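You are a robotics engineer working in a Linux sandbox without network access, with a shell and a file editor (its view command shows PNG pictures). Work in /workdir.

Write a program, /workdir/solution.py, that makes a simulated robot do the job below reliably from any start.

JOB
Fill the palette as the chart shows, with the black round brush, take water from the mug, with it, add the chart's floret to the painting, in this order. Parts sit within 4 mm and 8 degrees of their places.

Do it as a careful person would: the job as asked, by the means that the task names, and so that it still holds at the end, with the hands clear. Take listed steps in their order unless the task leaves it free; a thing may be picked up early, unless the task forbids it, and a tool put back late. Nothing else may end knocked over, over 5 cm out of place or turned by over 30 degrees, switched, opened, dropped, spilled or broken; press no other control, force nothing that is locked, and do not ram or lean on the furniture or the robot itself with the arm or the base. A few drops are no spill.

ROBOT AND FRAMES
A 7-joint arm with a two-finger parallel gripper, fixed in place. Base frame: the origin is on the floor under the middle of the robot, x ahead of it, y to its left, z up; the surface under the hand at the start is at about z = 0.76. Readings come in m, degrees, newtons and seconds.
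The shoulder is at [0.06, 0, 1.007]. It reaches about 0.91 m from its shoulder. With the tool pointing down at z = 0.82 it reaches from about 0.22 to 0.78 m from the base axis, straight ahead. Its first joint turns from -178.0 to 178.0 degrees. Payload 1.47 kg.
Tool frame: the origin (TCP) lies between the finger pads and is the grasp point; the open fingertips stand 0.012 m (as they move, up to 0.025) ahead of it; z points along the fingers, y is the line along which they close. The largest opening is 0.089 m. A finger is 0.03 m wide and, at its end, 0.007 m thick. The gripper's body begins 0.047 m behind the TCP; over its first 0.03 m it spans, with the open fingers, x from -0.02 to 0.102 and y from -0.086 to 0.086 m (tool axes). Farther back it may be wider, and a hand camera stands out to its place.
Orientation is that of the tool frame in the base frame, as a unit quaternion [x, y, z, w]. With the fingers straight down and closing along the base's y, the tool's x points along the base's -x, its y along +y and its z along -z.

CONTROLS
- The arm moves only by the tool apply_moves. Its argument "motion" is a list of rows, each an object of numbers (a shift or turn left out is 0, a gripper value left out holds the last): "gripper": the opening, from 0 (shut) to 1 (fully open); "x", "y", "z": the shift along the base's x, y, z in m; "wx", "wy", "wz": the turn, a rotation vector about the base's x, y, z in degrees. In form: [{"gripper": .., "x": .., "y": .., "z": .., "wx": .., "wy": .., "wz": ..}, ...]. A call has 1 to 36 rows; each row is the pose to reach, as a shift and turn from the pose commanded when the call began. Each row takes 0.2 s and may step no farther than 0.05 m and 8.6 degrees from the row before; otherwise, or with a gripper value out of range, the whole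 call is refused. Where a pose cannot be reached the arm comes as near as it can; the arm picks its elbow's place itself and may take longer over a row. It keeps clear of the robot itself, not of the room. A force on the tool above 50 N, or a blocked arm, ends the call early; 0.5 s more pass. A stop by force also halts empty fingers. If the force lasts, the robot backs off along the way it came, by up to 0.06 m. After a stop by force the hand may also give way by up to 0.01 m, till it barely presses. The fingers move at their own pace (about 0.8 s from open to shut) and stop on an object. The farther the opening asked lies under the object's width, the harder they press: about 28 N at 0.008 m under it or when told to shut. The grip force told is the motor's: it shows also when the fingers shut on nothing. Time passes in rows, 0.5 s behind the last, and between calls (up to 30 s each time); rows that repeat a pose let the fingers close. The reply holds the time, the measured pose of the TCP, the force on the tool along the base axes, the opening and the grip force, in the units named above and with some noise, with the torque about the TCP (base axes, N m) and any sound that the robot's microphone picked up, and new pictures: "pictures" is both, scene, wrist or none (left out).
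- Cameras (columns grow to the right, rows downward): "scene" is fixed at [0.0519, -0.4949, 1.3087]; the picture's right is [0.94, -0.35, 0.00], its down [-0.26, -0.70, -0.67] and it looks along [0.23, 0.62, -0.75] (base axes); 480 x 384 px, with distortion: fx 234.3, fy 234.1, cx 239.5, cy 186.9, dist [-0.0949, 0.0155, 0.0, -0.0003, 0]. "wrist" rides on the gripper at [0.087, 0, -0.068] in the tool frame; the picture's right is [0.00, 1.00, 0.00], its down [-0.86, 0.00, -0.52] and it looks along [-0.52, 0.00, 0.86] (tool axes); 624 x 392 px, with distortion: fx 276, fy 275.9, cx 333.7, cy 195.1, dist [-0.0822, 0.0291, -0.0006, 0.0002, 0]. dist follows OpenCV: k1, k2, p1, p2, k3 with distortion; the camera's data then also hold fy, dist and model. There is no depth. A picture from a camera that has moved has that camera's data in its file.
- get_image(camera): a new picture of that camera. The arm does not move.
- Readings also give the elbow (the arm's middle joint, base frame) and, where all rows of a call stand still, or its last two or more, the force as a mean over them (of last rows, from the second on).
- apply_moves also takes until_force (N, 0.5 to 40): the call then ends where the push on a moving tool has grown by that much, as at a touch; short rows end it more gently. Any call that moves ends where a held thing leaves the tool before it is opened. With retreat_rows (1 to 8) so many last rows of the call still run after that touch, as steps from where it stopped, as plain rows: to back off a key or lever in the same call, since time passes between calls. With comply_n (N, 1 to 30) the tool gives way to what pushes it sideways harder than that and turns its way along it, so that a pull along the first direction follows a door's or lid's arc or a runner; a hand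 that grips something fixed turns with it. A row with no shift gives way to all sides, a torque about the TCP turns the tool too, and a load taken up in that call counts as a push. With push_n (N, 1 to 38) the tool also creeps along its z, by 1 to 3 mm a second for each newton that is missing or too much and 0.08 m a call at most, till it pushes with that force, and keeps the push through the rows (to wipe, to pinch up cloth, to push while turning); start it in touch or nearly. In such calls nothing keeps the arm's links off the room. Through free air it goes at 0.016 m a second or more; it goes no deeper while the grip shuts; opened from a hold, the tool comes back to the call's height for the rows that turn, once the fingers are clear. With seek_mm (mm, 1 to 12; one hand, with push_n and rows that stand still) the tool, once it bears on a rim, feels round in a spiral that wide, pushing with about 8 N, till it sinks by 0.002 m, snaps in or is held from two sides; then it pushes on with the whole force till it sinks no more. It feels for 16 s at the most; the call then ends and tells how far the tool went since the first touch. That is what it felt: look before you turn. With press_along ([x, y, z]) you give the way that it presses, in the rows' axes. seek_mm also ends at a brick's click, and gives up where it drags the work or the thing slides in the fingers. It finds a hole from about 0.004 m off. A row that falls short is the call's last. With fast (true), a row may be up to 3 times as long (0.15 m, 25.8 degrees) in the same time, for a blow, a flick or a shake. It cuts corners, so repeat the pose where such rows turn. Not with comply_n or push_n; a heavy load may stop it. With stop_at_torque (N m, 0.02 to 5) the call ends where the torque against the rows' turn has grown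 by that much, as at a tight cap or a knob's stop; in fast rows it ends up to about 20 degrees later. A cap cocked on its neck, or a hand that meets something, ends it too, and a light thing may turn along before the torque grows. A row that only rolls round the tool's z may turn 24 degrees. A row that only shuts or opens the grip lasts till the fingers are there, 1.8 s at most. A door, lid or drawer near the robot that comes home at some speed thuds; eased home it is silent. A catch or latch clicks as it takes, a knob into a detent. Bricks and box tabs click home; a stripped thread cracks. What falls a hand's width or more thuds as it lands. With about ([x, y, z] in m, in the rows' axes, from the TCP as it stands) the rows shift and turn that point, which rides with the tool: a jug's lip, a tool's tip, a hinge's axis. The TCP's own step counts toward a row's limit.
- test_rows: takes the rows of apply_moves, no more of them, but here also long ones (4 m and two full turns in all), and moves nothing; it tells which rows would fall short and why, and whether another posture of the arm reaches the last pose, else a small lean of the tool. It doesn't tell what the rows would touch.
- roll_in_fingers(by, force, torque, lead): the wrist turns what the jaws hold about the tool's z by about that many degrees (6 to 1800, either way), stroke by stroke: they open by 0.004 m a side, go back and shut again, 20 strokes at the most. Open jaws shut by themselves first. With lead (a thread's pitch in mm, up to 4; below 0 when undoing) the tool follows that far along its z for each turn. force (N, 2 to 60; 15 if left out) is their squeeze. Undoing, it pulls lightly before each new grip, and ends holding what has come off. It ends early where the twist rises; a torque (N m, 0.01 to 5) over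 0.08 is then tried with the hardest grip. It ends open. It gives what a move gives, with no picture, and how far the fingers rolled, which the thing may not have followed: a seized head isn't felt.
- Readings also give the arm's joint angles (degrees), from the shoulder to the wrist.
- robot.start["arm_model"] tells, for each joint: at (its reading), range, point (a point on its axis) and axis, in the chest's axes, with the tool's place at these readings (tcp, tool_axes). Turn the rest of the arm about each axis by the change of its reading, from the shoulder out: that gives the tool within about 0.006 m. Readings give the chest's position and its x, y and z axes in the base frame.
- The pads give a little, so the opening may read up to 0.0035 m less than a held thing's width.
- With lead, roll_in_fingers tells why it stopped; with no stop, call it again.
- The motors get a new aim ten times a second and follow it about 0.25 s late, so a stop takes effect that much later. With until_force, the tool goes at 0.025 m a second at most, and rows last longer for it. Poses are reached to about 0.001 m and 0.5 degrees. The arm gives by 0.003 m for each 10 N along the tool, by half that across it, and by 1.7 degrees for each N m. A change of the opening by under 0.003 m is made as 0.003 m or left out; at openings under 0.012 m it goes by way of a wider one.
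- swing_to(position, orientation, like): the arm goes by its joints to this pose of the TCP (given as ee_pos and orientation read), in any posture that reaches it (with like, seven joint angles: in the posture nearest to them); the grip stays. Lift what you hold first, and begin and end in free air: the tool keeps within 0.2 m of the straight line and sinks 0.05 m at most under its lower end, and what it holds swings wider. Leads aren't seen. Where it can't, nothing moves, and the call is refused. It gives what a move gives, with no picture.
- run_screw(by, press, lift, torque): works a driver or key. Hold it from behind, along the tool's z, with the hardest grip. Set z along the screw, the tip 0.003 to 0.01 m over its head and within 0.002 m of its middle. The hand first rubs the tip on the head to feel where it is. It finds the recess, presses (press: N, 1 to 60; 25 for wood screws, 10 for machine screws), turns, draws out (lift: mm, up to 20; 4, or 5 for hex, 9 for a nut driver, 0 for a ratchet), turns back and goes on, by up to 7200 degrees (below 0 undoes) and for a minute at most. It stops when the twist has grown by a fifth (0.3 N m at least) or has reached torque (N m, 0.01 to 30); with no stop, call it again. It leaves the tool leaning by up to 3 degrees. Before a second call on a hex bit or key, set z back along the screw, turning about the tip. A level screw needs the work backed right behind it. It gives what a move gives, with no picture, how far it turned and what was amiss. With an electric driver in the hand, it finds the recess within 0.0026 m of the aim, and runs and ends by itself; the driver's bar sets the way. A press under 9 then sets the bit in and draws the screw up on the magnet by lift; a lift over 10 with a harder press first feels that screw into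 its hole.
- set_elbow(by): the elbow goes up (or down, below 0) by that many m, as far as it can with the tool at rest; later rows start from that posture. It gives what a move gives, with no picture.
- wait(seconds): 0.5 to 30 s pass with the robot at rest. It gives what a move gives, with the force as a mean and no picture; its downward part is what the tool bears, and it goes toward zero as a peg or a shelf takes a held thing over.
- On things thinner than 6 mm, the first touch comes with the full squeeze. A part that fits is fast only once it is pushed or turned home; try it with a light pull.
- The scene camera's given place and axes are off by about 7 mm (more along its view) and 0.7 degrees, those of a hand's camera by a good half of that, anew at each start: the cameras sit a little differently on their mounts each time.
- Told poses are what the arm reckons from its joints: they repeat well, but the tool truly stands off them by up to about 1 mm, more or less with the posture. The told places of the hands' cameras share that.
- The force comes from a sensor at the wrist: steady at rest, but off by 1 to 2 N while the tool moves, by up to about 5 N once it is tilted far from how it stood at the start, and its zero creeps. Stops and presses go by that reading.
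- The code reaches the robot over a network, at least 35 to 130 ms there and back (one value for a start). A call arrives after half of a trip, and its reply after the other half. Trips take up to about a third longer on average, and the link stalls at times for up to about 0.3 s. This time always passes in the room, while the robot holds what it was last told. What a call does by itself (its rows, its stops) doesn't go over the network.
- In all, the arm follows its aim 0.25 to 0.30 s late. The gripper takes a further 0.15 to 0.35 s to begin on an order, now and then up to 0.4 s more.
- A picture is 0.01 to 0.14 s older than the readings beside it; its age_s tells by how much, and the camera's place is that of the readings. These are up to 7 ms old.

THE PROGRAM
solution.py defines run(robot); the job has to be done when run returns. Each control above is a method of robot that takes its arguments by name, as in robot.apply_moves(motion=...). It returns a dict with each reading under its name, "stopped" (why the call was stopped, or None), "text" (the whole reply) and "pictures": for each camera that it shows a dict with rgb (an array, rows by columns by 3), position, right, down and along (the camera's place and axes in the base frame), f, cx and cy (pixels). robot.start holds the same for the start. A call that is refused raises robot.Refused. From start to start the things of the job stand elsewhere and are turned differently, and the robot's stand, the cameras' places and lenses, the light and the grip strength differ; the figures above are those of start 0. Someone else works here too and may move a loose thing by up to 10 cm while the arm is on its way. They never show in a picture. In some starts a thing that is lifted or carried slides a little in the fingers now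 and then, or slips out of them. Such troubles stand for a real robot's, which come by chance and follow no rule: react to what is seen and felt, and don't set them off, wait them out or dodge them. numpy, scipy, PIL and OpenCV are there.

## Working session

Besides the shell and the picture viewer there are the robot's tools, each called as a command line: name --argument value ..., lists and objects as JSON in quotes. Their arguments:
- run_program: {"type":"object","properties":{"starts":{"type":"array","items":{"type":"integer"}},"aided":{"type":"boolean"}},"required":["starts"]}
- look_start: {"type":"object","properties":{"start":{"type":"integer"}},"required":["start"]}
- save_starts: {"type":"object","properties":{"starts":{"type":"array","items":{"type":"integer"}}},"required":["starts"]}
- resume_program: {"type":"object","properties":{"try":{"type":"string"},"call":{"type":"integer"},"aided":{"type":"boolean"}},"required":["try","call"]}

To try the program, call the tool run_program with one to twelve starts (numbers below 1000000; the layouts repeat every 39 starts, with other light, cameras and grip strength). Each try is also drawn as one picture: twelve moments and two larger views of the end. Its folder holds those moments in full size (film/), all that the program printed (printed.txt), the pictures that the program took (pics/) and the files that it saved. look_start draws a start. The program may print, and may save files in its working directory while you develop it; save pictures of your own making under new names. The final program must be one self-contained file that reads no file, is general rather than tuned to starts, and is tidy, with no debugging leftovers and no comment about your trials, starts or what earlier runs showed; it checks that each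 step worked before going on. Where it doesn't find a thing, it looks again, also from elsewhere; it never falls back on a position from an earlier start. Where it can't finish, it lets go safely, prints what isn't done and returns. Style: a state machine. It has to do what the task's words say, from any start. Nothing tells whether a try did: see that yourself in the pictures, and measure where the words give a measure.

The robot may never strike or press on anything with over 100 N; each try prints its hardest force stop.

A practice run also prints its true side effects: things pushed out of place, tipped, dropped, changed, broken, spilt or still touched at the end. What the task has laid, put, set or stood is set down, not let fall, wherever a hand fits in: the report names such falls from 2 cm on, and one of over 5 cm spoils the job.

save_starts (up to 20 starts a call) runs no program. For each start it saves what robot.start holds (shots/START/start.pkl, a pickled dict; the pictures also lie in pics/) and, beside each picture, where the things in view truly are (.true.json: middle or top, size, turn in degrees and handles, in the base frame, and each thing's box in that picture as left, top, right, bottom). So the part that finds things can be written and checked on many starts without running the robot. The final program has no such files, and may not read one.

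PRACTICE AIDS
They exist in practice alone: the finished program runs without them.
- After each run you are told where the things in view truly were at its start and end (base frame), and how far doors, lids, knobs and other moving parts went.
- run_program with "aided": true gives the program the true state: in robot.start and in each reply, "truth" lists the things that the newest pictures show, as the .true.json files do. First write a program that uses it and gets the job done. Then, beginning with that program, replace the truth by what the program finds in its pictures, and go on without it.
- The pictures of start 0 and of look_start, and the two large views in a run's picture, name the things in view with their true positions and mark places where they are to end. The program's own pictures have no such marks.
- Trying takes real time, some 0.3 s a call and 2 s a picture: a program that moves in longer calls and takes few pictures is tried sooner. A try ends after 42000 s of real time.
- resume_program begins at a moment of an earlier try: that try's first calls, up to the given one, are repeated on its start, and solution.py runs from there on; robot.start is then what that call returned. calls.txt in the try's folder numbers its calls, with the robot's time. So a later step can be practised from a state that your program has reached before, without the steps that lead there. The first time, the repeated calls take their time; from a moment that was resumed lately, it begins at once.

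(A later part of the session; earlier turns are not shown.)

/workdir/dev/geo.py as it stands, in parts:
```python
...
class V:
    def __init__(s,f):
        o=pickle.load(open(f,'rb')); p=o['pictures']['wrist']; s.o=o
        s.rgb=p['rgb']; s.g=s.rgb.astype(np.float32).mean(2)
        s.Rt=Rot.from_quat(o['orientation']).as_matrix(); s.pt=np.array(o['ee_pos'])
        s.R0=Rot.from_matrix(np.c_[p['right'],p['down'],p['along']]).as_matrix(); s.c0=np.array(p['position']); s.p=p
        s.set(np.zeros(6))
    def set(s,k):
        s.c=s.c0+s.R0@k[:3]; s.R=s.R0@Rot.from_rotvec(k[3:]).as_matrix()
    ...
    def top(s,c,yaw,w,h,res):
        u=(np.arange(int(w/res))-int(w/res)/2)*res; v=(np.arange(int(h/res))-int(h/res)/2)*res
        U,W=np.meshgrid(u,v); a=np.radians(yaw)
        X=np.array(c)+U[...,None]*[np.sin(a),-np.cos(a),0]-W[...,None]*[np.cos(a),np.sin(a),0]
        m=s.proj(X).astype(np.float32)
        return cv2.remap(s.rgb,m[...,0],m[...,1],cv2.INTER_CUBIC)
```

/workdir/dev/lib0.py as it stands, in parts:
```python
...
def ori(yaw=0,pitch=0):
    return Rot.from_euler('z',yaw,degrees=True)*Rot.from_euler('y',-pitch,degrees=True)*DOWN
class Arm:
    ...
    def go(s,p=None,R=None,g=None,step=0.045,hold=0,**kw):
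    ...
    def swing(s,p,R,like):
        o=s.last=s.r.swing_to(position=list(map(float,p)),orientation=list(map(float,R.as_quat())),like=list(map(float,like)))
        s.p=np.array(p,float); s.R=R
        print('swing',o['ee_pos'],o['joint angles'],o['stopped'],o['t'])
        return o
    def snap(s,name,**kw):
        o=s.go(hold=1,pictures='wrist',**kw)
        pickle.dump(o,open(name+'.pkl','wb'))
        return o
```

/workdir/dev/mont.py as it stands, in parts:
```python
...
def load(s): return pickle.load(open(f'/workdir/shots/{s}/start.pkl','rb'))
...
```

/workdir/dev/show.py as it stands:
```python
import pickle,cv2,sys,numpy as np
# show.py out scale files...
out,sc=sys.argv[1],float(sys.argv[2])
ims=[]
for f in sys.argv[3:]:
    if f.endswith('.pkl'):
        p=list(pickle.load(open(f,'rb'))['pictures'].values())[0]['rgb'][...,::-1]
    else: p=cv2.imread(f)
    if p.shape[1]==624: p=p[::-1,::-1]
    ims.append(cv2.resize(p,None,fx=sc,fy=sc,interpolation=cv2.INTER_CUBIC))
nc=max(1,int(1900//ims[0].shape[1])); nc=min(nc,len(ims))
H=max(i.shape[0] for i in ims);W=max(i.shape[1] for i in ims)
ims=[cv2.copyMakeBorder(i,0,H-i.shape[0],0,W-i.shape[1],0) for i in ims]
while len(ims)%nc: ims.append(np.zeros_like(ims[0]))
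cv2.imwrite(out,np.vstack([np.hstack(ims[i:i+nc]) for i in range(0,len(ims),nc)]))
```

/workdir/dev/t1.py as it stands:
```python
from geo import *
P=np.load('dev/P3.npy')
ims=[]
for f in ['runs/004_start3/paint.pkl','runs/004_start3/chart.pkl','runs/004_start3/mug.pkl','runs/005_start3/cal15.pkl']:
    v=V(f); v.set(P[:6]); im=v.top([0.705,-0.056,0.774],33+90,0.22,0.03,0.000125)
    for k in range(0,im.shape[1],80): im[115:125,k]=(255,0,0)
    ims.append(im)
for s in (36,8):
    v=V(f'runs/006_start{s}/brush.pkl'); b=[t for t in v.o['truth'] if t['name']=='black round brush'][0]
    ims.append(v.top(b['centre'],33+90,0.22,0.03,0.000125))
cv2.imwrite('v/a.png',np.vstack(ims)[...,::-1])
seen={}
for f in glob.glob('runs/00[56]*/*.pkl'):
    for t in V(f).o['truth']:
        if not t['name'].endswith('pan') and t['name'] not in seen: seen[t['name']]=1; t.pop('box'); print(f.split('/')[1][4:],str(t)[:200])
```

View /workdir/v/a.png

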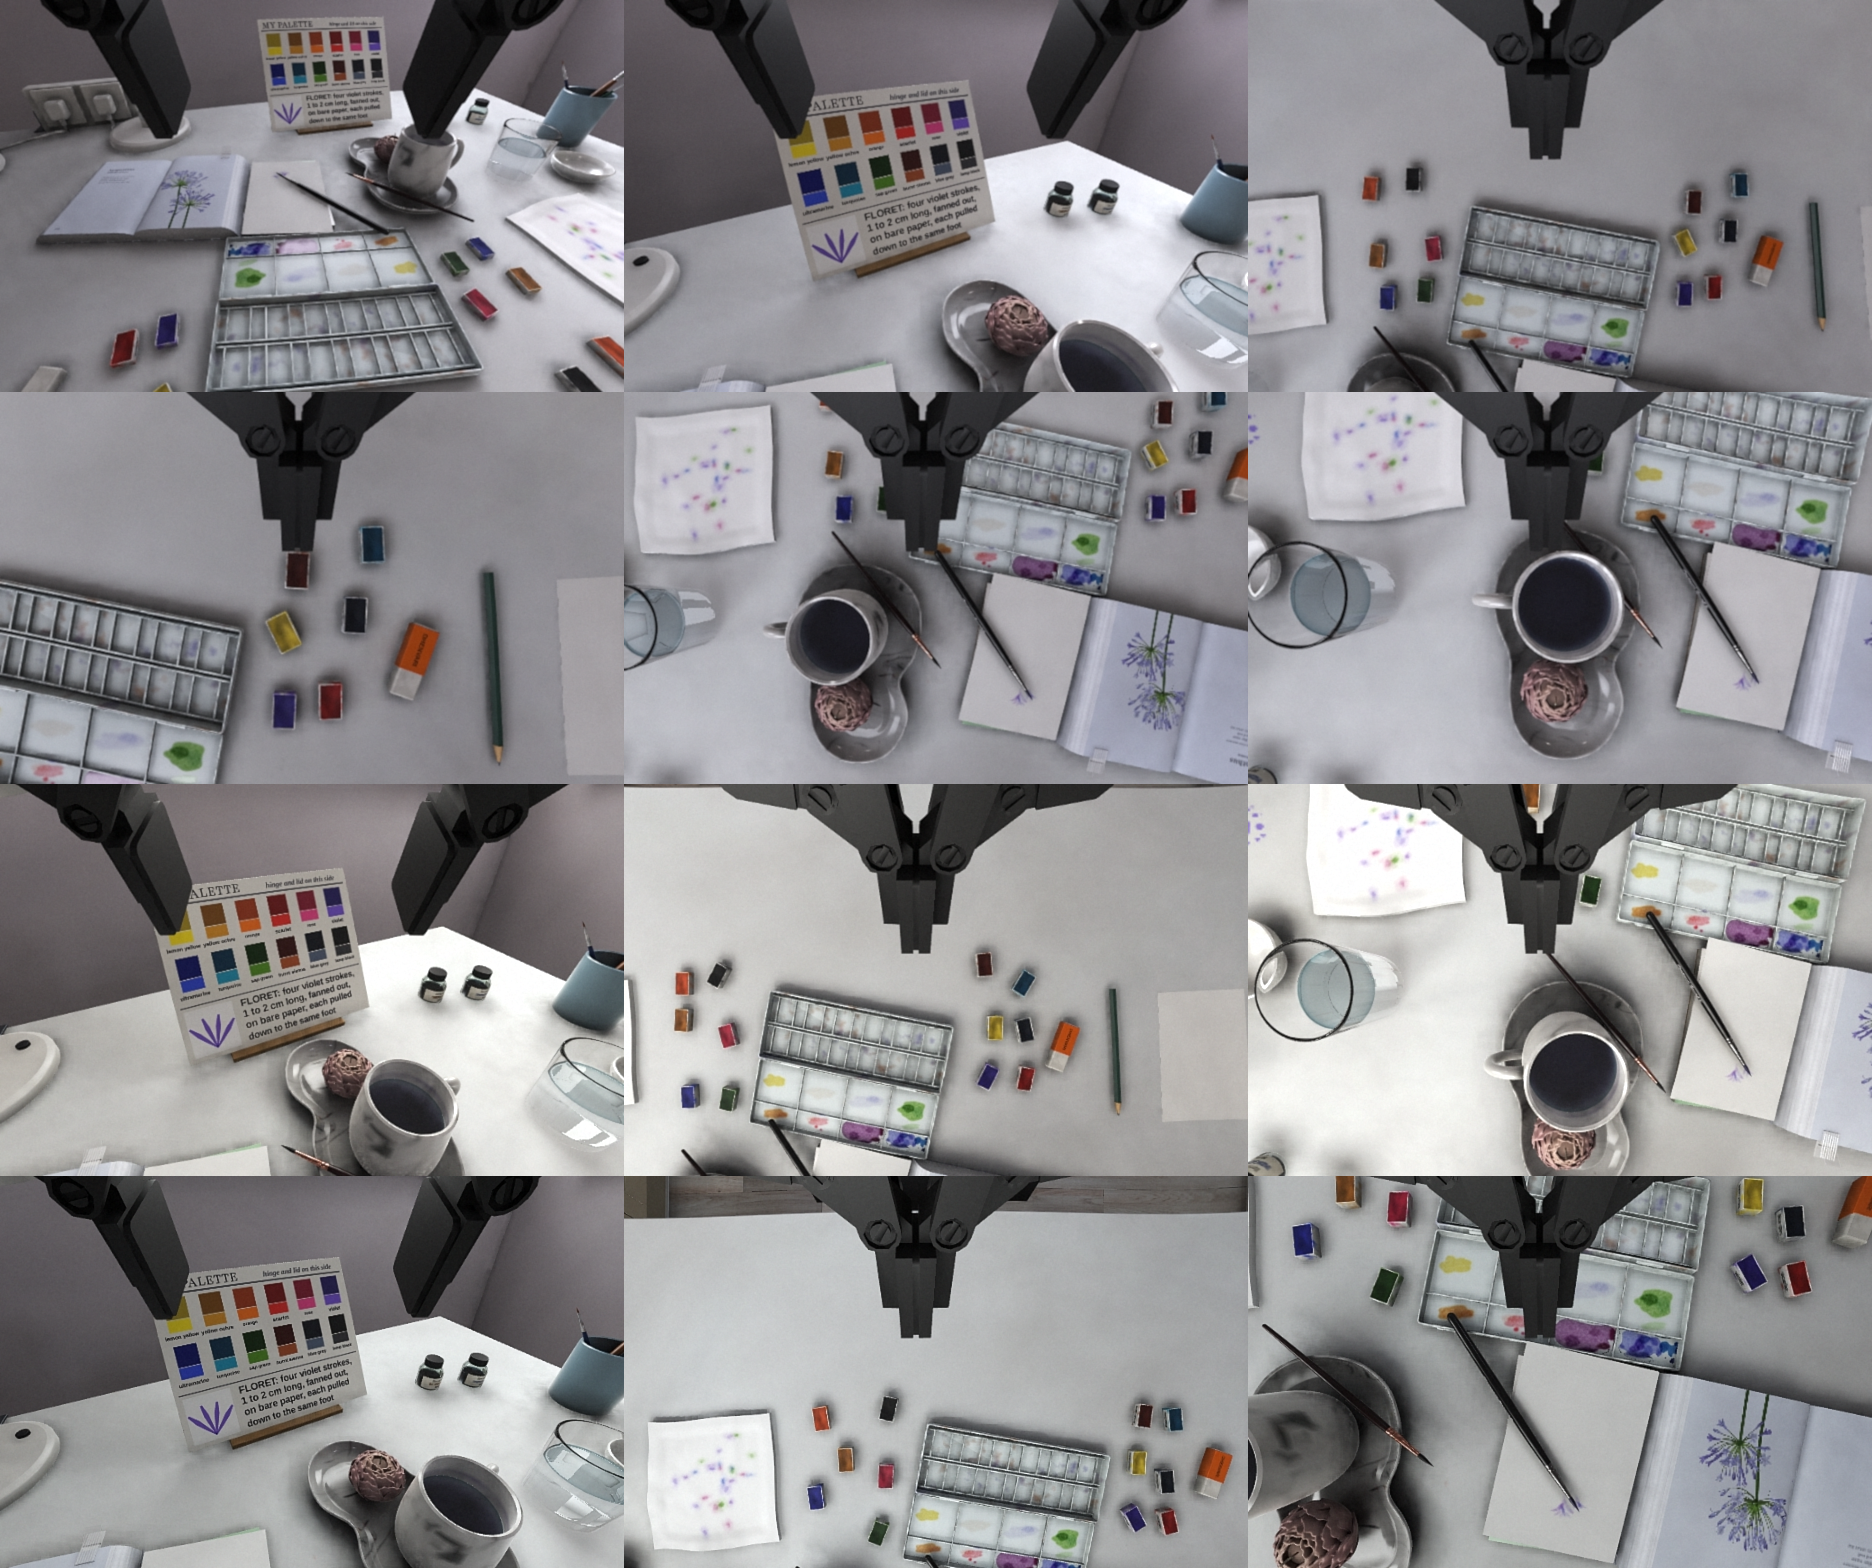

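```bash
cd /workdir && sed -i "s/        s.Rt=Rot.from_quat/        if 'orientation' in o: s.Rt=Rot.from_quat/" dev/geo.py && sed -i 's#v/a.png#v/br.png#' dev/t1.py && python3 dev/t1.py
```

```text
Traceback (most recent call last):
  File "/workdir/dev/t1.py", line 15, in <module>
    if not t['name'].endswith('pan') and t['name'] not in seen: seen[t['name']]=1; t.pop('box'); print(f.split('/')[1][4:],str(t)[:200])
                                                                                   ~~~~~^^^^^^^
KeyError: 'box'
```

View /workdir/v/br.png

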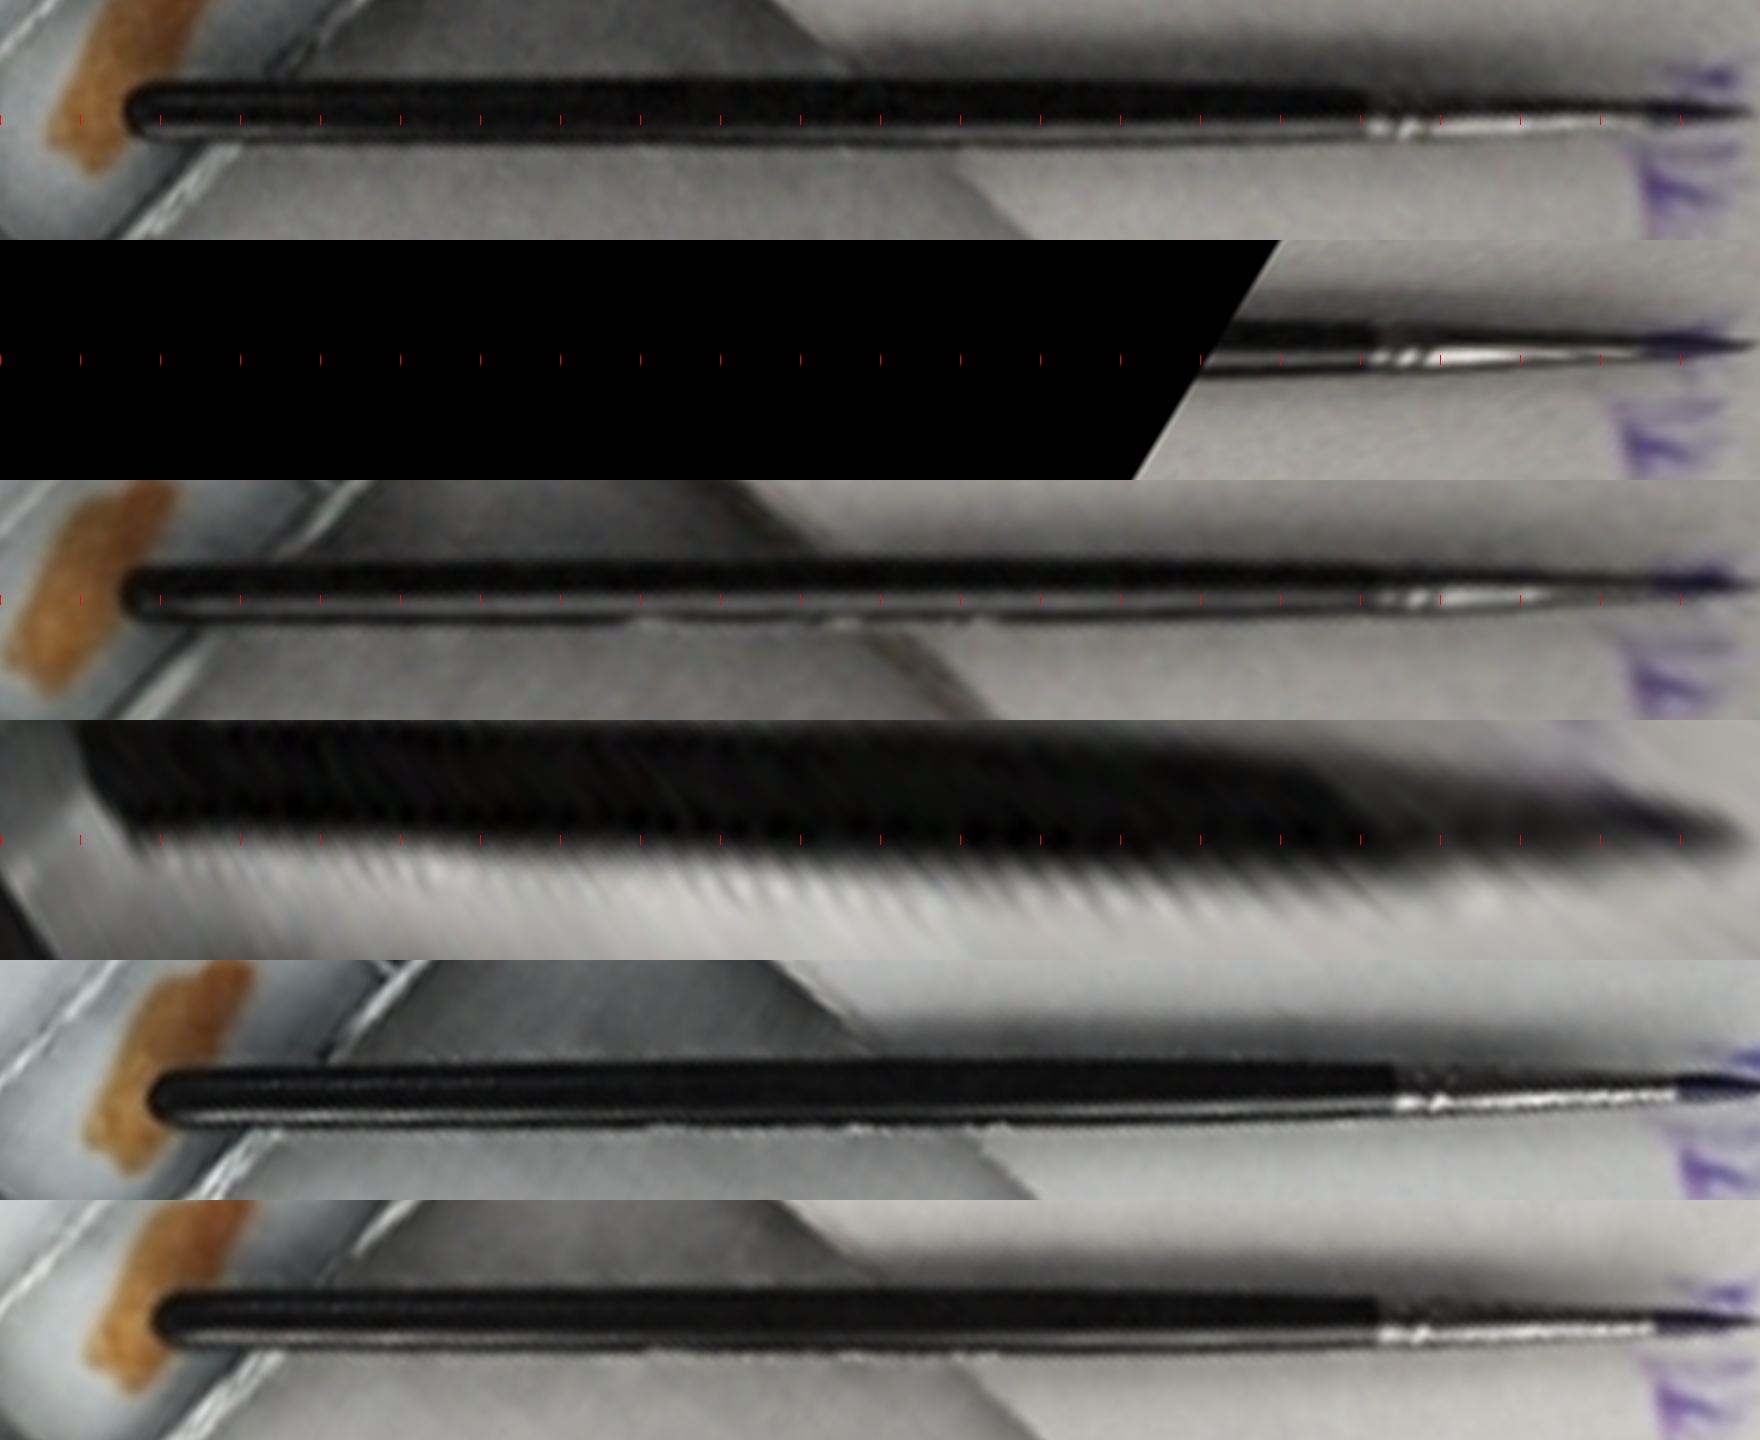

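```bash
cd /workdir
cat dev/lib0.py - > solution.py <<'E'
def run(robot):
    a=Arm(robot)
    def tr(o):
        print('   TRUE',[ (t['name'],t['centre'],t.get('yaw'),t.get('tilt'),{k:v for k,v in t.items() if k not in('name','centre','yaw','tilt','size','box','foot_top_z')}) for t in o['truth'] if 'black round' in t['name'] or 'tuft' in t['name']])
    a.swing([0.45,0,0.98],ori(180),[0,0,0,100,0,80,0])
    d=np.array([np.cos(np.radians(33.1)),np.sin(np.radians(33.1)),-0.016]); c=np.array([0.7046,-0.0552,0.774])
    G=np.array([-0.0075,0,0.016]); R=ori(213.1,-55)
    p=c-0.03*d-R.apply(G)
    a.go(p+[0,0,0.06],R,g=0.28); tr(a.snap('b0'))
    a.go(p,step=0.01); a.snap('b1')
    a.go(g=0,hold=3); tr(a.snap('b2'))
    tip=R.inv().apply(c+0.1095*d-p); print('tip',tip)
    a.go(p+[0,0,0.06],step=0.01); tr(a.snap('b3'))
    def T(x,R=None,**k):
        R=a.R if R is None else R
        return a.go(np.array(x)-R.apply(tip),R,**k)
    a.go(a.p+[-0.05,0,0.1])
    T([0.70,-0.05,0.88],ori(165,0)); tr(a.snap('b4'))
    T([0.72,-0.224,0.88]); tr(a.snap('b5'))
    T([0.735,-0.229,0.84],step=0.01); a.snap('b6')
    T([0.745,-0.232,0.812],step=0.01); tr(a.snap('b7'))
    T([0.715,-0.224,0.885],step=0.01); a.snap('b8')
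    T([0.70,0,0.88],ori(180,0)); a.snap('b9')
    T([0.575,0.1615,0.78],ori(200,0)); a.snap('c0')
    T([0.575,0.1615,0.7665],step=0.003); tr(a.snap('c1'))
    T([0.564,0.1575,0.7665],step=0.002); tr(a.snap('c2'))
    T([0.564,0.1575,0.79]); 
    T([0.76,0.02,0.79],ori(167,0)); a.snap('c3')
    for i,z in enumerate((0.770,0.769,0.768,0.767,0.7655)):
        y=0.02-0.012*i
        T([0.76,y,0.776]);T([0.76,y,z],step=0.002); tr(a.snap('d%da'%i))
        T([0.745,y+0.003,z],step=0.002); a.snap('d%db'%i); T([0.745,y+0.003,0.776],step=0.003)
    T([0.72,0,0.79]); a.snap('e')
E
```

```text
(no output)
```

run_program --starts '[3]' --aided true

```text
start 3: the program ran to its end; ended at 89 s after 63 calls; force stops 0; side effects: none; picture: runs/007_start3/film.png
truly, at the start (base frame, m): lemon yellow paint pan middle [0.498, 0.174, 0.764], turned -84.0 degrees; yellow ochre paint pan middle [0.524, -0.228, 0.764], turned -85.0 degrees; orange paint pan middle [0.428, -0.244, 0.764], turned -67.0 degrees; scarlet paint pan middle [0.575, 0.207, 0.764], turned -95.0 degrees; rose paint pan middle [0.497, -0.16, 0.764], turned -92.0 degrees; violet paint pan middle [0.571, 0.16, 0.764], turned -70.0 degrees; ultramarine paint pan middle [0.578, -0.249, 0.764], turned -89.0 degrees; turquoise paint pan middle [0.441, 0.226, 0.764], turned -87.0 degrees; sap green paint pan middle [0.561, -0.171, 0.764], turned -110.0 degrees; burnt sienna paint pan middle [0.431, 0.159, 0.764], turned -106.0 degrees; blue grey paint pan middle [0.489, 0.221, 0.764], turned -78.0 degrees; lamp black paint pan middle [0.429, -0.187, 0.764], turned -89.0 degrees; black round brush middle [0.705, -0.056, 0.774], turned -57.0 degrees; marbled mug middle [0.731, -0.228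, 0.812], turned -89.0 degrees; begun flower painting middle [0.749, -0.003, 0.769], its own corners [[0.678, 0.075, 0.769], [0.651, -0.041, 0.769], [0.821, -0.081, 0.769], [0.848, 0.035, 0.769]], 100% lying open; folding palette middle [0.524, 0.003, 0.766], turned -101.0 degrees
truly, at the end (base frame, m): lemon yellow paint pan middle [0.498, 0.174, 0.764], turned -84.0 degrees; yellow ochre paint pan middle [0.524, -0.228, 0.764], turned -85.0 degrees; orange paint pan middle [0.428, -0.244, 0.764], turned -67.0 degrees; scarlet paint pan middle [0.575, 0.207, 0.764], turned -95.0 degrees; rose paint pan middle [0.497, -0.16, 0.764], turned -92.0 degrees; violet paint pan middle [0.572, 0.161, 0.764], turned -70.0 degrees; ultramarine paint pan middle [0.578, -0.249, 0.764], turned -89.0 degrees; turquoise paint pan middle [0.441, 0.226, 0.764], turned -87.0 degrees; sap green paint pan middle [0.561, -0.171, 0.764], turned -110.0 degrees; burnt sienna paint pan middle [0.431, 0.159, 0.764], turned -106.0 degrees; blue grey paint pan middle [0.489, 0.221, 0.764], turned -78.0 degrees; lamp black paint pan middle [0.429, -0.187, 0.764], turned -89.0 degrees; black round brush middle [0.66, 0.013, 0.88], turned -104.0 degrees; marbled mug middle [0.731, -0.228, 0.812], turned -89.0 degrees; begun flower painting middle [0.75, -0.003, 0.769], its own corners [[0.679, 0.074, 0.769], [0.652, -0.042, 0.769], [0.822, -0.081, 0.769], [0.849, 0.035, 0.769]], 100% lying open; brush tuft middle [0.717, 0.0, 0.8], turned to 0.0 degrees (shut 0.0, open 75.0)
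truly, parts that move: brush tuft turns from 0 (shut) to 75 (open) degrees: 0 at the start, 0 to 0 on the way, 0 at the end; palette lid turns from 0 (shut) to 180 (open) degrees: 180 at the start, 180 to 180 on the way, 180 at the end; pad cover turns from 0 (shut) to 184 (open) degrees: -0 at the start, -0 to -0 on the way, -0 at the end; brush tuft turns from 0 (shut) to 75 (open) degrees: 0 at the start, 0 to 0 on the way, 0 at the end; brush tuft turns from 0 (shut) to 75 (open) degrees: 0 at the start, 0 to 0 on the way, 0 at the end; brush tuft turns from 0 (shut) to 75 (open) degrees: -0 at the start, -0 to -0 on the way, -0 at the end; brush tuft turns from 0 (shut) to 75 (open) degrees: 0 at the start, 0 to 0 on the way, 0 at the end; brush tuft turns from 0 (shut) to 75 (open) degrees: 0 at the start, -1.3 to 0.1 on the way, 0 at the end
.3, 0.0] op 0.0092 27.6 None [6.9, 34.9, -9.7, 78.7, 6.1, 66.7, 9.4]
go [ 6.911e-01 -1.000e-04  8.986e-01] err [ 0.1 -0.3 -0.3] [ 0.21 -0.14  0.14] F [0.0, 0.1, 0.1] op 0.0092 28.3 None [6.9, 35.4, -9.6, 79.5, 6.2, 65.6, 9.4]
go [ 6.911e-01 -1.000e-04  8.986e-01] err [ 0.2 -0.4 -0.1] [ 0.21 -0.14  0.14] F [0.0, 0.2, 0.1] op 0.0092 27.8 None [6.9, 35.4, -9.6, 79.5, 6.2, 65.6, 9.4]
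   TRUE [('black round brush', [0.701, -0.003, 0.857], -104.0, 144, {}), ('brush tuft', [0.758, -0.017, 0.777], None, None, {'moves': 'turns', 'axis': [-0.71, 0.18, -0.68], 'pivot': [0.755, -0.016, 0.781], 'now': -0.2, 'shut_open': [0.0, 75.0]})]
go [0.6761 0.0029 0.8986] err [-0.5 -0.   0.5] [ 0.21 -0.14  0.14] F [0.0, 0.1, 0.0] op 0.0092 28.0 None [7.7, 31.9, -9.7, 84.9, 5.9, 63.5, 9.7]
go [0.6761 0.0029 0.8986] err [-0.4 -0.1  0.3] [ 0.21 -0.14  0.14] F [0.1, 0.2, 0.1] op 0.0092 28.5 None [7.6, 31.9, -9.7, 84.9, 5.9, 63.6, 9.7]
go [0.6761 0.0029 0.9076] err [-0.2 -0.   0.3] [ 0.1  -0.13  0.14] F [-0.1, 0.2, 0.1] op 0.0092 27.7 None [7.6, 31.5, -9.7, 84.1, 5.7, 64.8, 9.8]
go [ 0.6911 -0.0121  0.9076] err [-0.   0.3  0.1] [ 0.21 -0.14  0.14] F [-0.2, 0.1, 0.0] op 0.0092 27.7 None [5.8, 35.0, -9.7, 78.6, 6.3, 66.8, 8.3]
go [ 0.6911 -0.0121  0.8971] err [ 0.1 -0.2 -0.3] [ 0.21 -0.14  0.14] F [0.0, 0.1, 0.2] op 0.0092 27.9 None [5.8, 35.5, -9.7, 79.5, 6.3, 65.4, 8.2]
go [ 0.6911 -0.0121  0.8971] err [ 0.2 -0.3 -0.1] [ 0.21 -0.14  0.14] F [0.0, 0.1, 0.2] op 0.0092 28.1 None [5.8, 35.5, -9.7, 79.5, 6.3, 65.4, 8.2]
   TRUE [('black round brush', [0.701, -0.015, 0.856], -104.0, 144, {}), ('brush tuft', [0.759, -0.029, 0.776], None, None, {'moves': 'turns', 'axis': [-0.64, 0.17, -0.75], 'pivot': [0.755, -0.028, 0.78], 'now': -0.4, 'shut_open': [0.0, 75.0]})]
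go [ 0.6761 -0.0091  0.8971] err [-0.2 -0.3  0.2] [ 0.21 -0.14  0.14] F [-0.2, 0.0, -0.3] op 0.0092 27.7 None [6.6, 32.1, -9.8, 85.0, 5.9, 63.4, 8.5]
go [ 0.6761 -0.0091  0.8971] err [-0.1 -0.4  0.2] [ 0.21 -0.14  0.14] F [0.0, 0.0, -0.1] op 0.0092 28.0 None [6.6, 32.1, -9.8, 84.9, 6.0, 63.4, 8.5]
go [ 0.6761 -0.0091  0.9076] err [-0.1 -0.5  0.7] [ 0.21 -0.14  0.14] F [0.2, 0.2, -0.2] op 0.0092 28.2 None [6.5, 31.5, -9.8, 84.0, 5.8, 64.8, 8.6]
go [0.6511 0.0159 0.9216] err [-0.6 -0.5 -1.1] [ 0.11 -0.01  0.03] F [-0.3, 0.0, -0.1] op 0.0092 27.4 None [9.3, 25.7, -9.7, 90.8, 4.8, 63.9, 11.5]
go [0.6511 0.0159 0.9216] err [-0.   0.3  0. ] [-0.   -0.    0.03] F [-0.1, 0.1, 0.1] op 0.0092 27.7 None [9.3, 25.8, -9.6, 90.5, 4.7, 64.2, 11.6]
```

```bash
cd /workdir && R=runs/007_start3; grep -B1 -E "TRUE|^tip" $R/printed.txt | grep -v '^--' | sed -E "s/'moves': 'turns', //g; s/, 'shut_open': \[0.0, 75.0\]//g; s/None, None, //g; s/ +/ /g; s/err.*F/F/" | cut -c1-210; python3 dev/show.py v/a.png 1 $R/{b0,b2,b3,b5,b7,b9,c1,d4b,e}.pkl
```

```text
go [ 0.6721 -0.0764 0.8498] F [-0.1, 0.1, 0.2] op 0.0252 0.0 None [-7.3, 26.1, -9.8, 115.2, 97.4, 41.8, -129.6]
 TRUE [('black round brush', [0.705, -0.056, 0.774], -57.0, 89, {}), ('brush tuft', [0.761, -0.117, 0.783], {'axis': [-0.02, 0.02, -1.0], 'pivot': [0.757, -0.12, 0.783], 'now': 0.0}), ('brush tuft', [0.789, -0.
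go [ 0.6721 -0.0764 0.7898] F [0.0, 0.3, 0.2] op 0.0092 27.7 None [-8.4, 34.1, -8.7, 113.0, 104.2, 43.1, -137.9]
 TRUE [('black round brush', [0.705, -0.056, 0.774], -57.0, 89, {}), ('brush tuft', [0.761, -0.117, 0.783], {'axis': [-0.02, 0.02, -1.0], 'pivot': [0.757, -0.12, 0.783], 'now': 0.0}), ('brush tuft', [0.789, -0.
tip [7.06855655e-02 7.52788560e-18 1.31551933e-01]
go [ 0.6721 -0.0764 0.8498] F [-0.1, 0.3, -0.1] op 0.0092 27.8 None [-7.4, 26.2, -9.6, 115.1, 97.3, 41.7, -129.5]
 TRUE [('black round brush', [0.706, -0.056, 0.833], -57.0, 89, {}), ('brush tuft', [0.761, -0.117, 0.783], {'axis': [-0.02, 0.02, -1.0], 'pivot': [0.757, -0.12, 0.783], 'now': 0.0}), ('brush tuft', [0.789, -0.
go [ 0.6317 -0.0317 1.0116] F [0.3, 0.1, 0.0] op 0.0092 28.0 None [7.1, 19.6, -12.7, 84.8, 4.4, 76.2, 9.2]
 TRUE [('black round brush', [0.641, -0.035, 0.97], -106.0, 144, {}), ('brush tuft', [0.697, -0.05, 0.89], {'axis': [-0.78, 0.23, -0.58], 'pivot': [0.694, -0.049, 0.894], 'now': 0.0})]
go [ 0.6517 -0.2057 1.0116] F [0.1, 0.2, 0.0] op 0.0092 27.7 None [-9.2, 33.1, -15.8, 65.0, 8.7, 83.0, -8.5]
 TRUE [('black round brush', [0.66, -0.209, 0.97], -106.0, 144, {}), ('brush tuft', [0.717, -0.224, 0.89], {'axis': [-0.78, 0.23, -0.58], 'pivot': [0.713, -0.223, 0.894], 'now': 0.0})]
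go [ 0.6767 -0.2137 0.9436] F [0.3, 0.1, 0.1] op 0.0092 28.0 None [-10.0, 39.9, -14.9, 65.2, 9.9, 76.1, -8.8]
 TRUE [('black round brush', [0.685, -0.217, 0.903], -106.0, 144, {})]
go [0.5086 0.1373 0.8981] F [0.1, 0.0, -0.1] op 0.0092 27.8 None [16.4, 4.7, 0.6, 123.3, 0.1, 52.1, -3.1]
 TRUE [('black round brush', [0.518, 0.14, 0.857], -71.0, 144, {}), ('brush tuft', [0.574, 0.16, 0.777], {'axis': [-0.7, -0.24, -0.67], 'pivot': [0.57, 0.159, 0.781], 'now': -0.1})]
go [0.4976 0.1333 0.8981] F [0.2, 0.2, 0.0] op 0.0092 27.9 None [16.3, 2.5, 0.5, 125.9, 0.2, 51.6, -3.2]
 TRUE [('black round brush', [0.507, 0.136, 0.857], -71.0, 144, {}), ('brush tuft', [0.563, 0.156, 0.777], {'axis': [-0.69, -0.23, -0.69], 'pivot': [0.559, 0.155, 0.781], 'now': -0.3})]
go [0.6911 0.0359 0.9016] F [0.0, 0.1, 0.0] op 0.0092 27.7 None [9.8, 35.3, -9.2, 79.0, 6.1, 65.9, 12.6]
 TRUE [('black round brush', [0.701, 0.033, 0.86], -104.0, 144, {}), ('brush tuft', [0.758, 0.02, 0.78], {'axis': [-0.78, 0.2, -0.59], 'pivot': [0.755, 0.021, 0.785], 'now': 0.0})]
go [0.6911 0.0239 0.9006] F [0.0, 0.2, 0.0] op 0.0092 27.9 None [8.8, 35.2, -9.4, 79.3, 6.1, 65.8, 11.5]
 TRUE [('black round brush', [0.701, 0.021, 0.86], -104.0, 144, {}), ('brush tuft', [0.758, 0.008, 0.779], {'axis': [-0.78, 0.2, -0.59], 'pivot': [0.755, 0.009, 0.784], 'now': 0.0})]
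go [0.6911 0.0119 0.8996] F [-0.1, -0.1, -0.1] op 0.0092 28.4 None [7.9, 35.2, -9.5, 79.5, 6.1, 65.7, 10.5]
 TRUE [('black round brush', [0.7, 0.009, 0.859], -104.0, 144, {}), ('brush tuft', [0.757, -0.004, 0.778], {'axis': [-0.77, 0.2, -0.6], 'pivot': [0.754, -0.003, 0.783], 'now': 0.1})]
go [ 6.911e-01 -1.000e-04 8.986e-01] F [0.0, 0.2, 0.1] op 0.0092 27.8 None [6.9, 35.4, -9.6, 79.5, 6.2, 65.6, 9.4]
 TRUE [('black round brush', [0.701, -0.003, 0.857], -104.0, 144, {}), ('brush tuft', [0.758, -0.017, 0.777], {'axis': [-0.71, 0.18, -0.68], 'pivot': [0.755, -0.016, 0.781], 'now': -0.2})]
go [ 0.6911 -0.0121 0.8971] F [0.0, 0.1, 0.2] op 0.0092 28.1 None [5.8, 35.5, -9.7, 79.5, 6.3, 65.4, 8.2]
 TRUE [('black round brush', [0.701, -0.015, 0.856], -104.0, 144, {}), ('brush tuft', [0.759, -0.029, 0.776], {'axis': [-0.64, 0.17, -0.75], 'pivot': [0.755, -0.028, 0.78], 'now': -0.4})]
```

View /workdir/v/a.png

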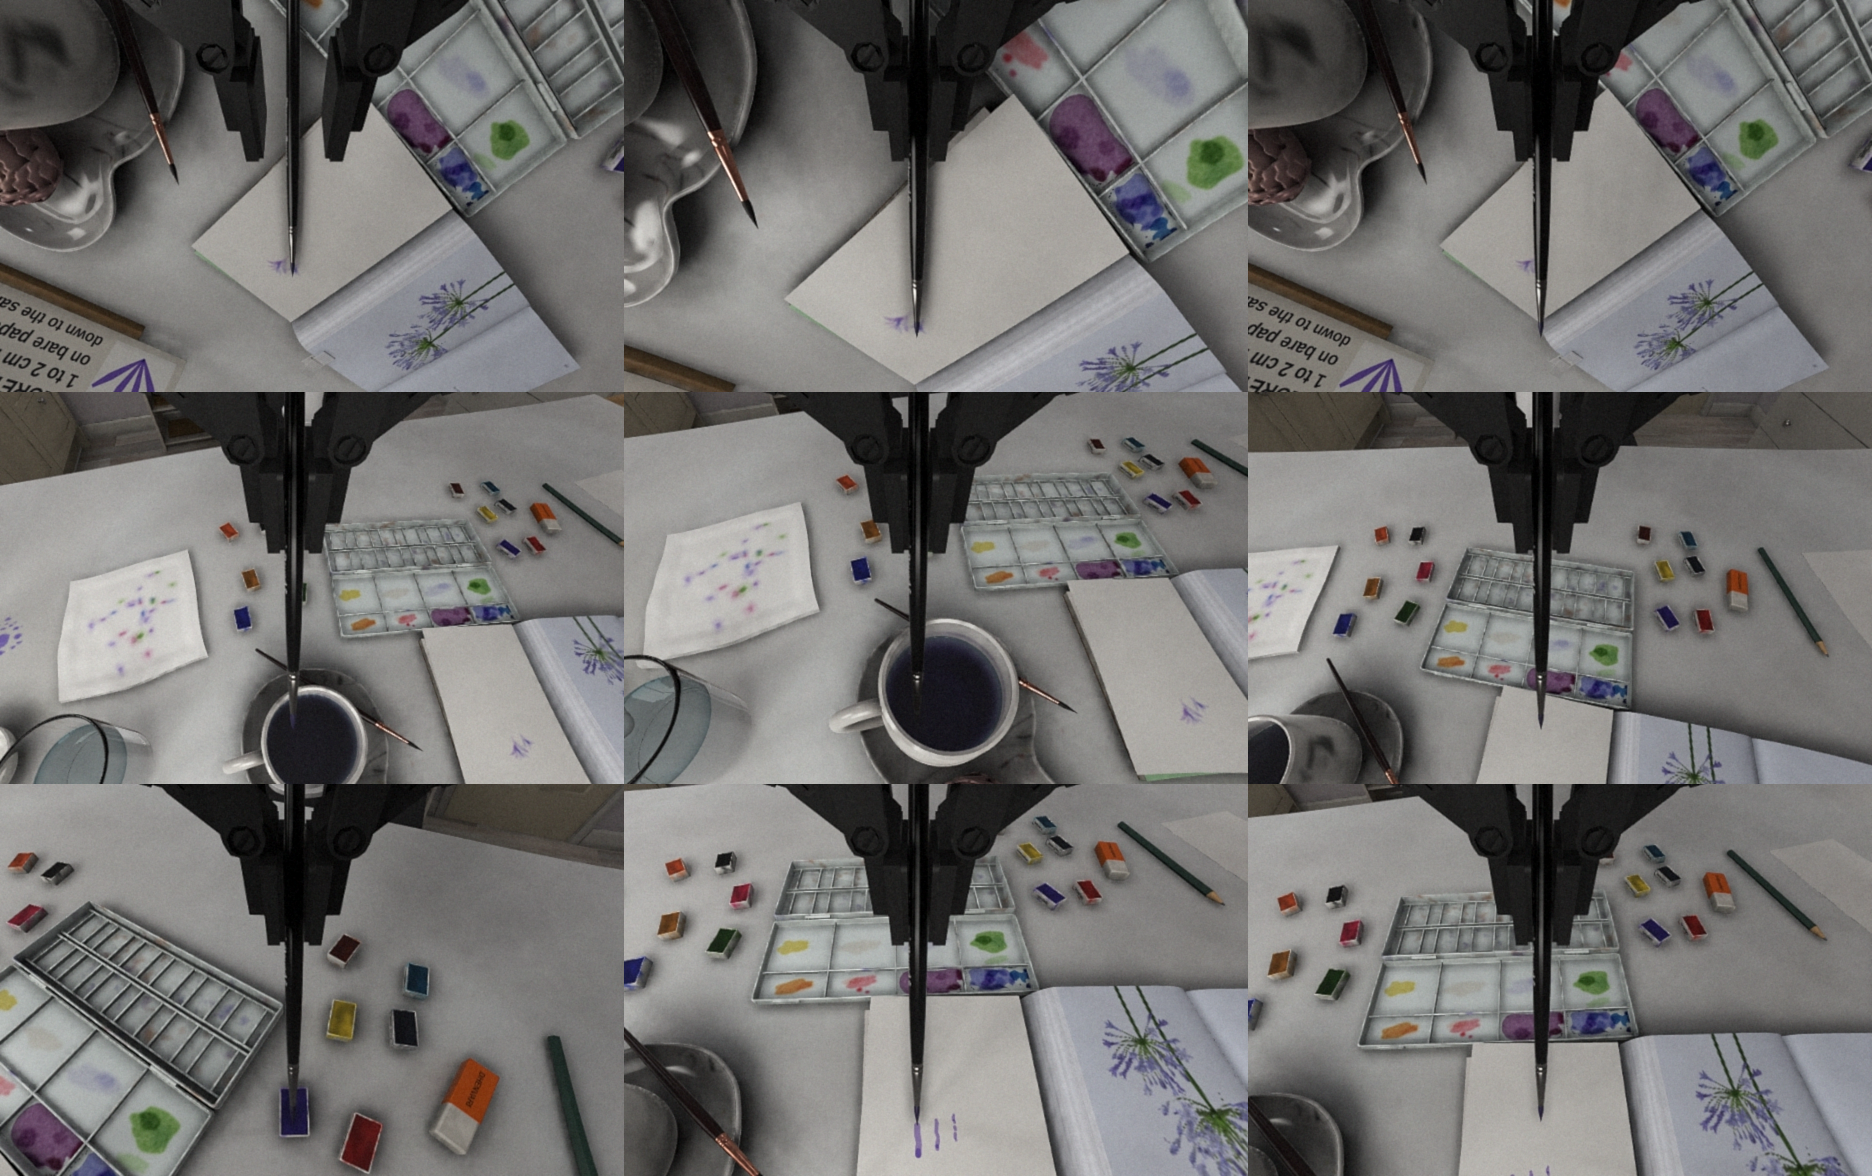

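```bash
cd /workdir
cat > dev/t1.py <<'E'
from geo import *
P=np.load('dev/P3.npy')
R='runs/007_start3/'
for n in 'b0 b1 b2 b3 b4 c3 d2b d3b d4a d4b e'.split():
    v=V(R+n+'.pkl'); print(n,v.o['contact_force'],[t['own_corners'][:2] for t in v.o['truth'] if 'painting' in t['name']])
ims=[]
for n in 'b2 b4 b9 c3 d0a d1a d2a d3a d4a d4b b6 b7'.split():
    v=V(R+n+'.pkl'); im=v.rgb[40:125,316:346][::-1,::-1].astype(np.float32)
    if n in('b6','b7'): im=im*3
    ims.append(cv2.resize(np.clip(im,0,255).astype(np.uint8),None,fx=5,fy=5,interpolation=cv2.INTER_CUBIC))
A=np.hstack(ims)
v=V(R+'d4b.pkl'); v.set(P[:6]); B=v.top([0.755,-0.008,0.769],0,0.06,0.04,0.0001)
B[::100,::4]=255;B[::4,::100]=255
v=V(R+'b7.pkl'); v.set(P[:6]); C=v.top([0.731,-0.228,0.859],0,0.18,0.12,0.0003)[:400,:600]; C[200,::4]=255;C[::4,300]=255
v=V(R+'b7.pkl'); v.set(P[:6]); D=v.top([0.79,-0.008,0.769],0,0.06,0.04,0.0001)
B=np.hstack([cv2.resize(x,(600,400)) for x in (B,C,D)])
cv2.imwrite('v/a.png',np.vstack([A,B])[...,::-1])
seen={}
for f in sorted(glob.glob('runs/00[57]*/*.pkl')):
    for t in V(f).o['truth']:
        if not t['name'].endswith('pan') and t['name'] not in seen: seen[t['name']]=1; print(t['name'],t['centre'],t.get('size'),t.get('yaw'),t.get('foot_top_z'),t.get('handles',''))
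E
python3 dev/t1.py
```

```text
b0 [-0.1, 0.1, 0.2] [[[0.678, 0.075, 0.769], [0.651, -0.041, 0.769]]]
b1 [-0.1, 0.4, 0.1] [[[0.678, 0.075, 0.769], [0.651, -0.041, 0.769]]]
b2 [0.0, 0.3, 0.2] [[[0.678, 0.075, 0.769], [0.651, -0.041, 0.769]]]
b3 [-0.1, 0.3, -0.1] [[[0.678, 0.075, 0.769], [0.651, -0.041, 0.769]]]
b4 [0.3, 0.1, 0.0] [[[0.678, 0.075, 0.769], [0.651, -0.041, 0.769]]]
c3 [-0.1, 0.2, -0.1] [[[0.678, 0.075, 0.769], [0.651, -0.041, 0.769]]]
d2b [0.3, 0.1, -0.1] [[[0.678, 0.075, 0.769], [0.651, -0.041, 0.769]]]
d3b [0.1, 0.2, 0.1] [[[0.678, 0.075, 0.769], [0.651, -0.041, 0.769]]]
d4a [0.0, 0.1, 0.2] [[[0.679, 0.074, 0.769], [0.652, -0.042, 0.769]]]
d4b [0.0, 0.0, -0.1] [[[0.679, 0.074, 0.769], [0.652, -0.042, 0.769]]]
e [-0.1, 0.1, 0.1] [[[0.679, 0.074, 0.769], [0.652, -0.042, 0.769]]]
black round brush [0.705, -0.056, 0.774] [0.009, 0.009, 0.188] -57.0 [0.768, 0.78] 
marbled mug [0.731, -0.228, 0.812] [0.116, 0.084, 0.095] -89.0 [0.764, 0.859] 
begun flower painting [0.749, -0.003, 0.769] None None None 
folding palette [0.524, 0.003, 0.766] [0.238, 0.088, 0.012] -101.0 [0.76, 0.772] 
palette lid [0.613, -0.014, 0.762] None None None [[0.64, -0.11, 0.766]]
pad cover [0.754, -0.006, 0.768] None None None [[0.672, 0.008, 0.769]]
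dark red round brush [0.692, -0.181, 0.783] [0.008, 0.008, 0.177] -47.0 [0.779, 0.787] 
eraser [0.53, 0.27, 0.766] [0.062, 0.022, 0.012] -20.0 [0.76, 0.772] 
flower book [0.782, 0.125, 0.772] [0.139, 0.18, 0.023] -103.0 [0.76, 0.783] 
graphite pencil [0.54, 0.345, 0.764] [0.17, 0.008, 0.007] 4.0 [0.76, 0.767] 
green watercolour pad [0.754, -0.006, 0.764] [0.113, 0.166, 0.008] -100.0 [0.76, 0.768] 
blotting cloth [0.538, -0.387, 0.763] None None None 
blank watercolour sheet [0.545, 0.47, 0.76] None None None 
brush tuft [0.761, -0.117, 0.783] None None None 
marbled tray [0.773, -0.204, 0.77] [0.142, 0.226, 0.02] -89.0 [0.76, 0.78] 
```

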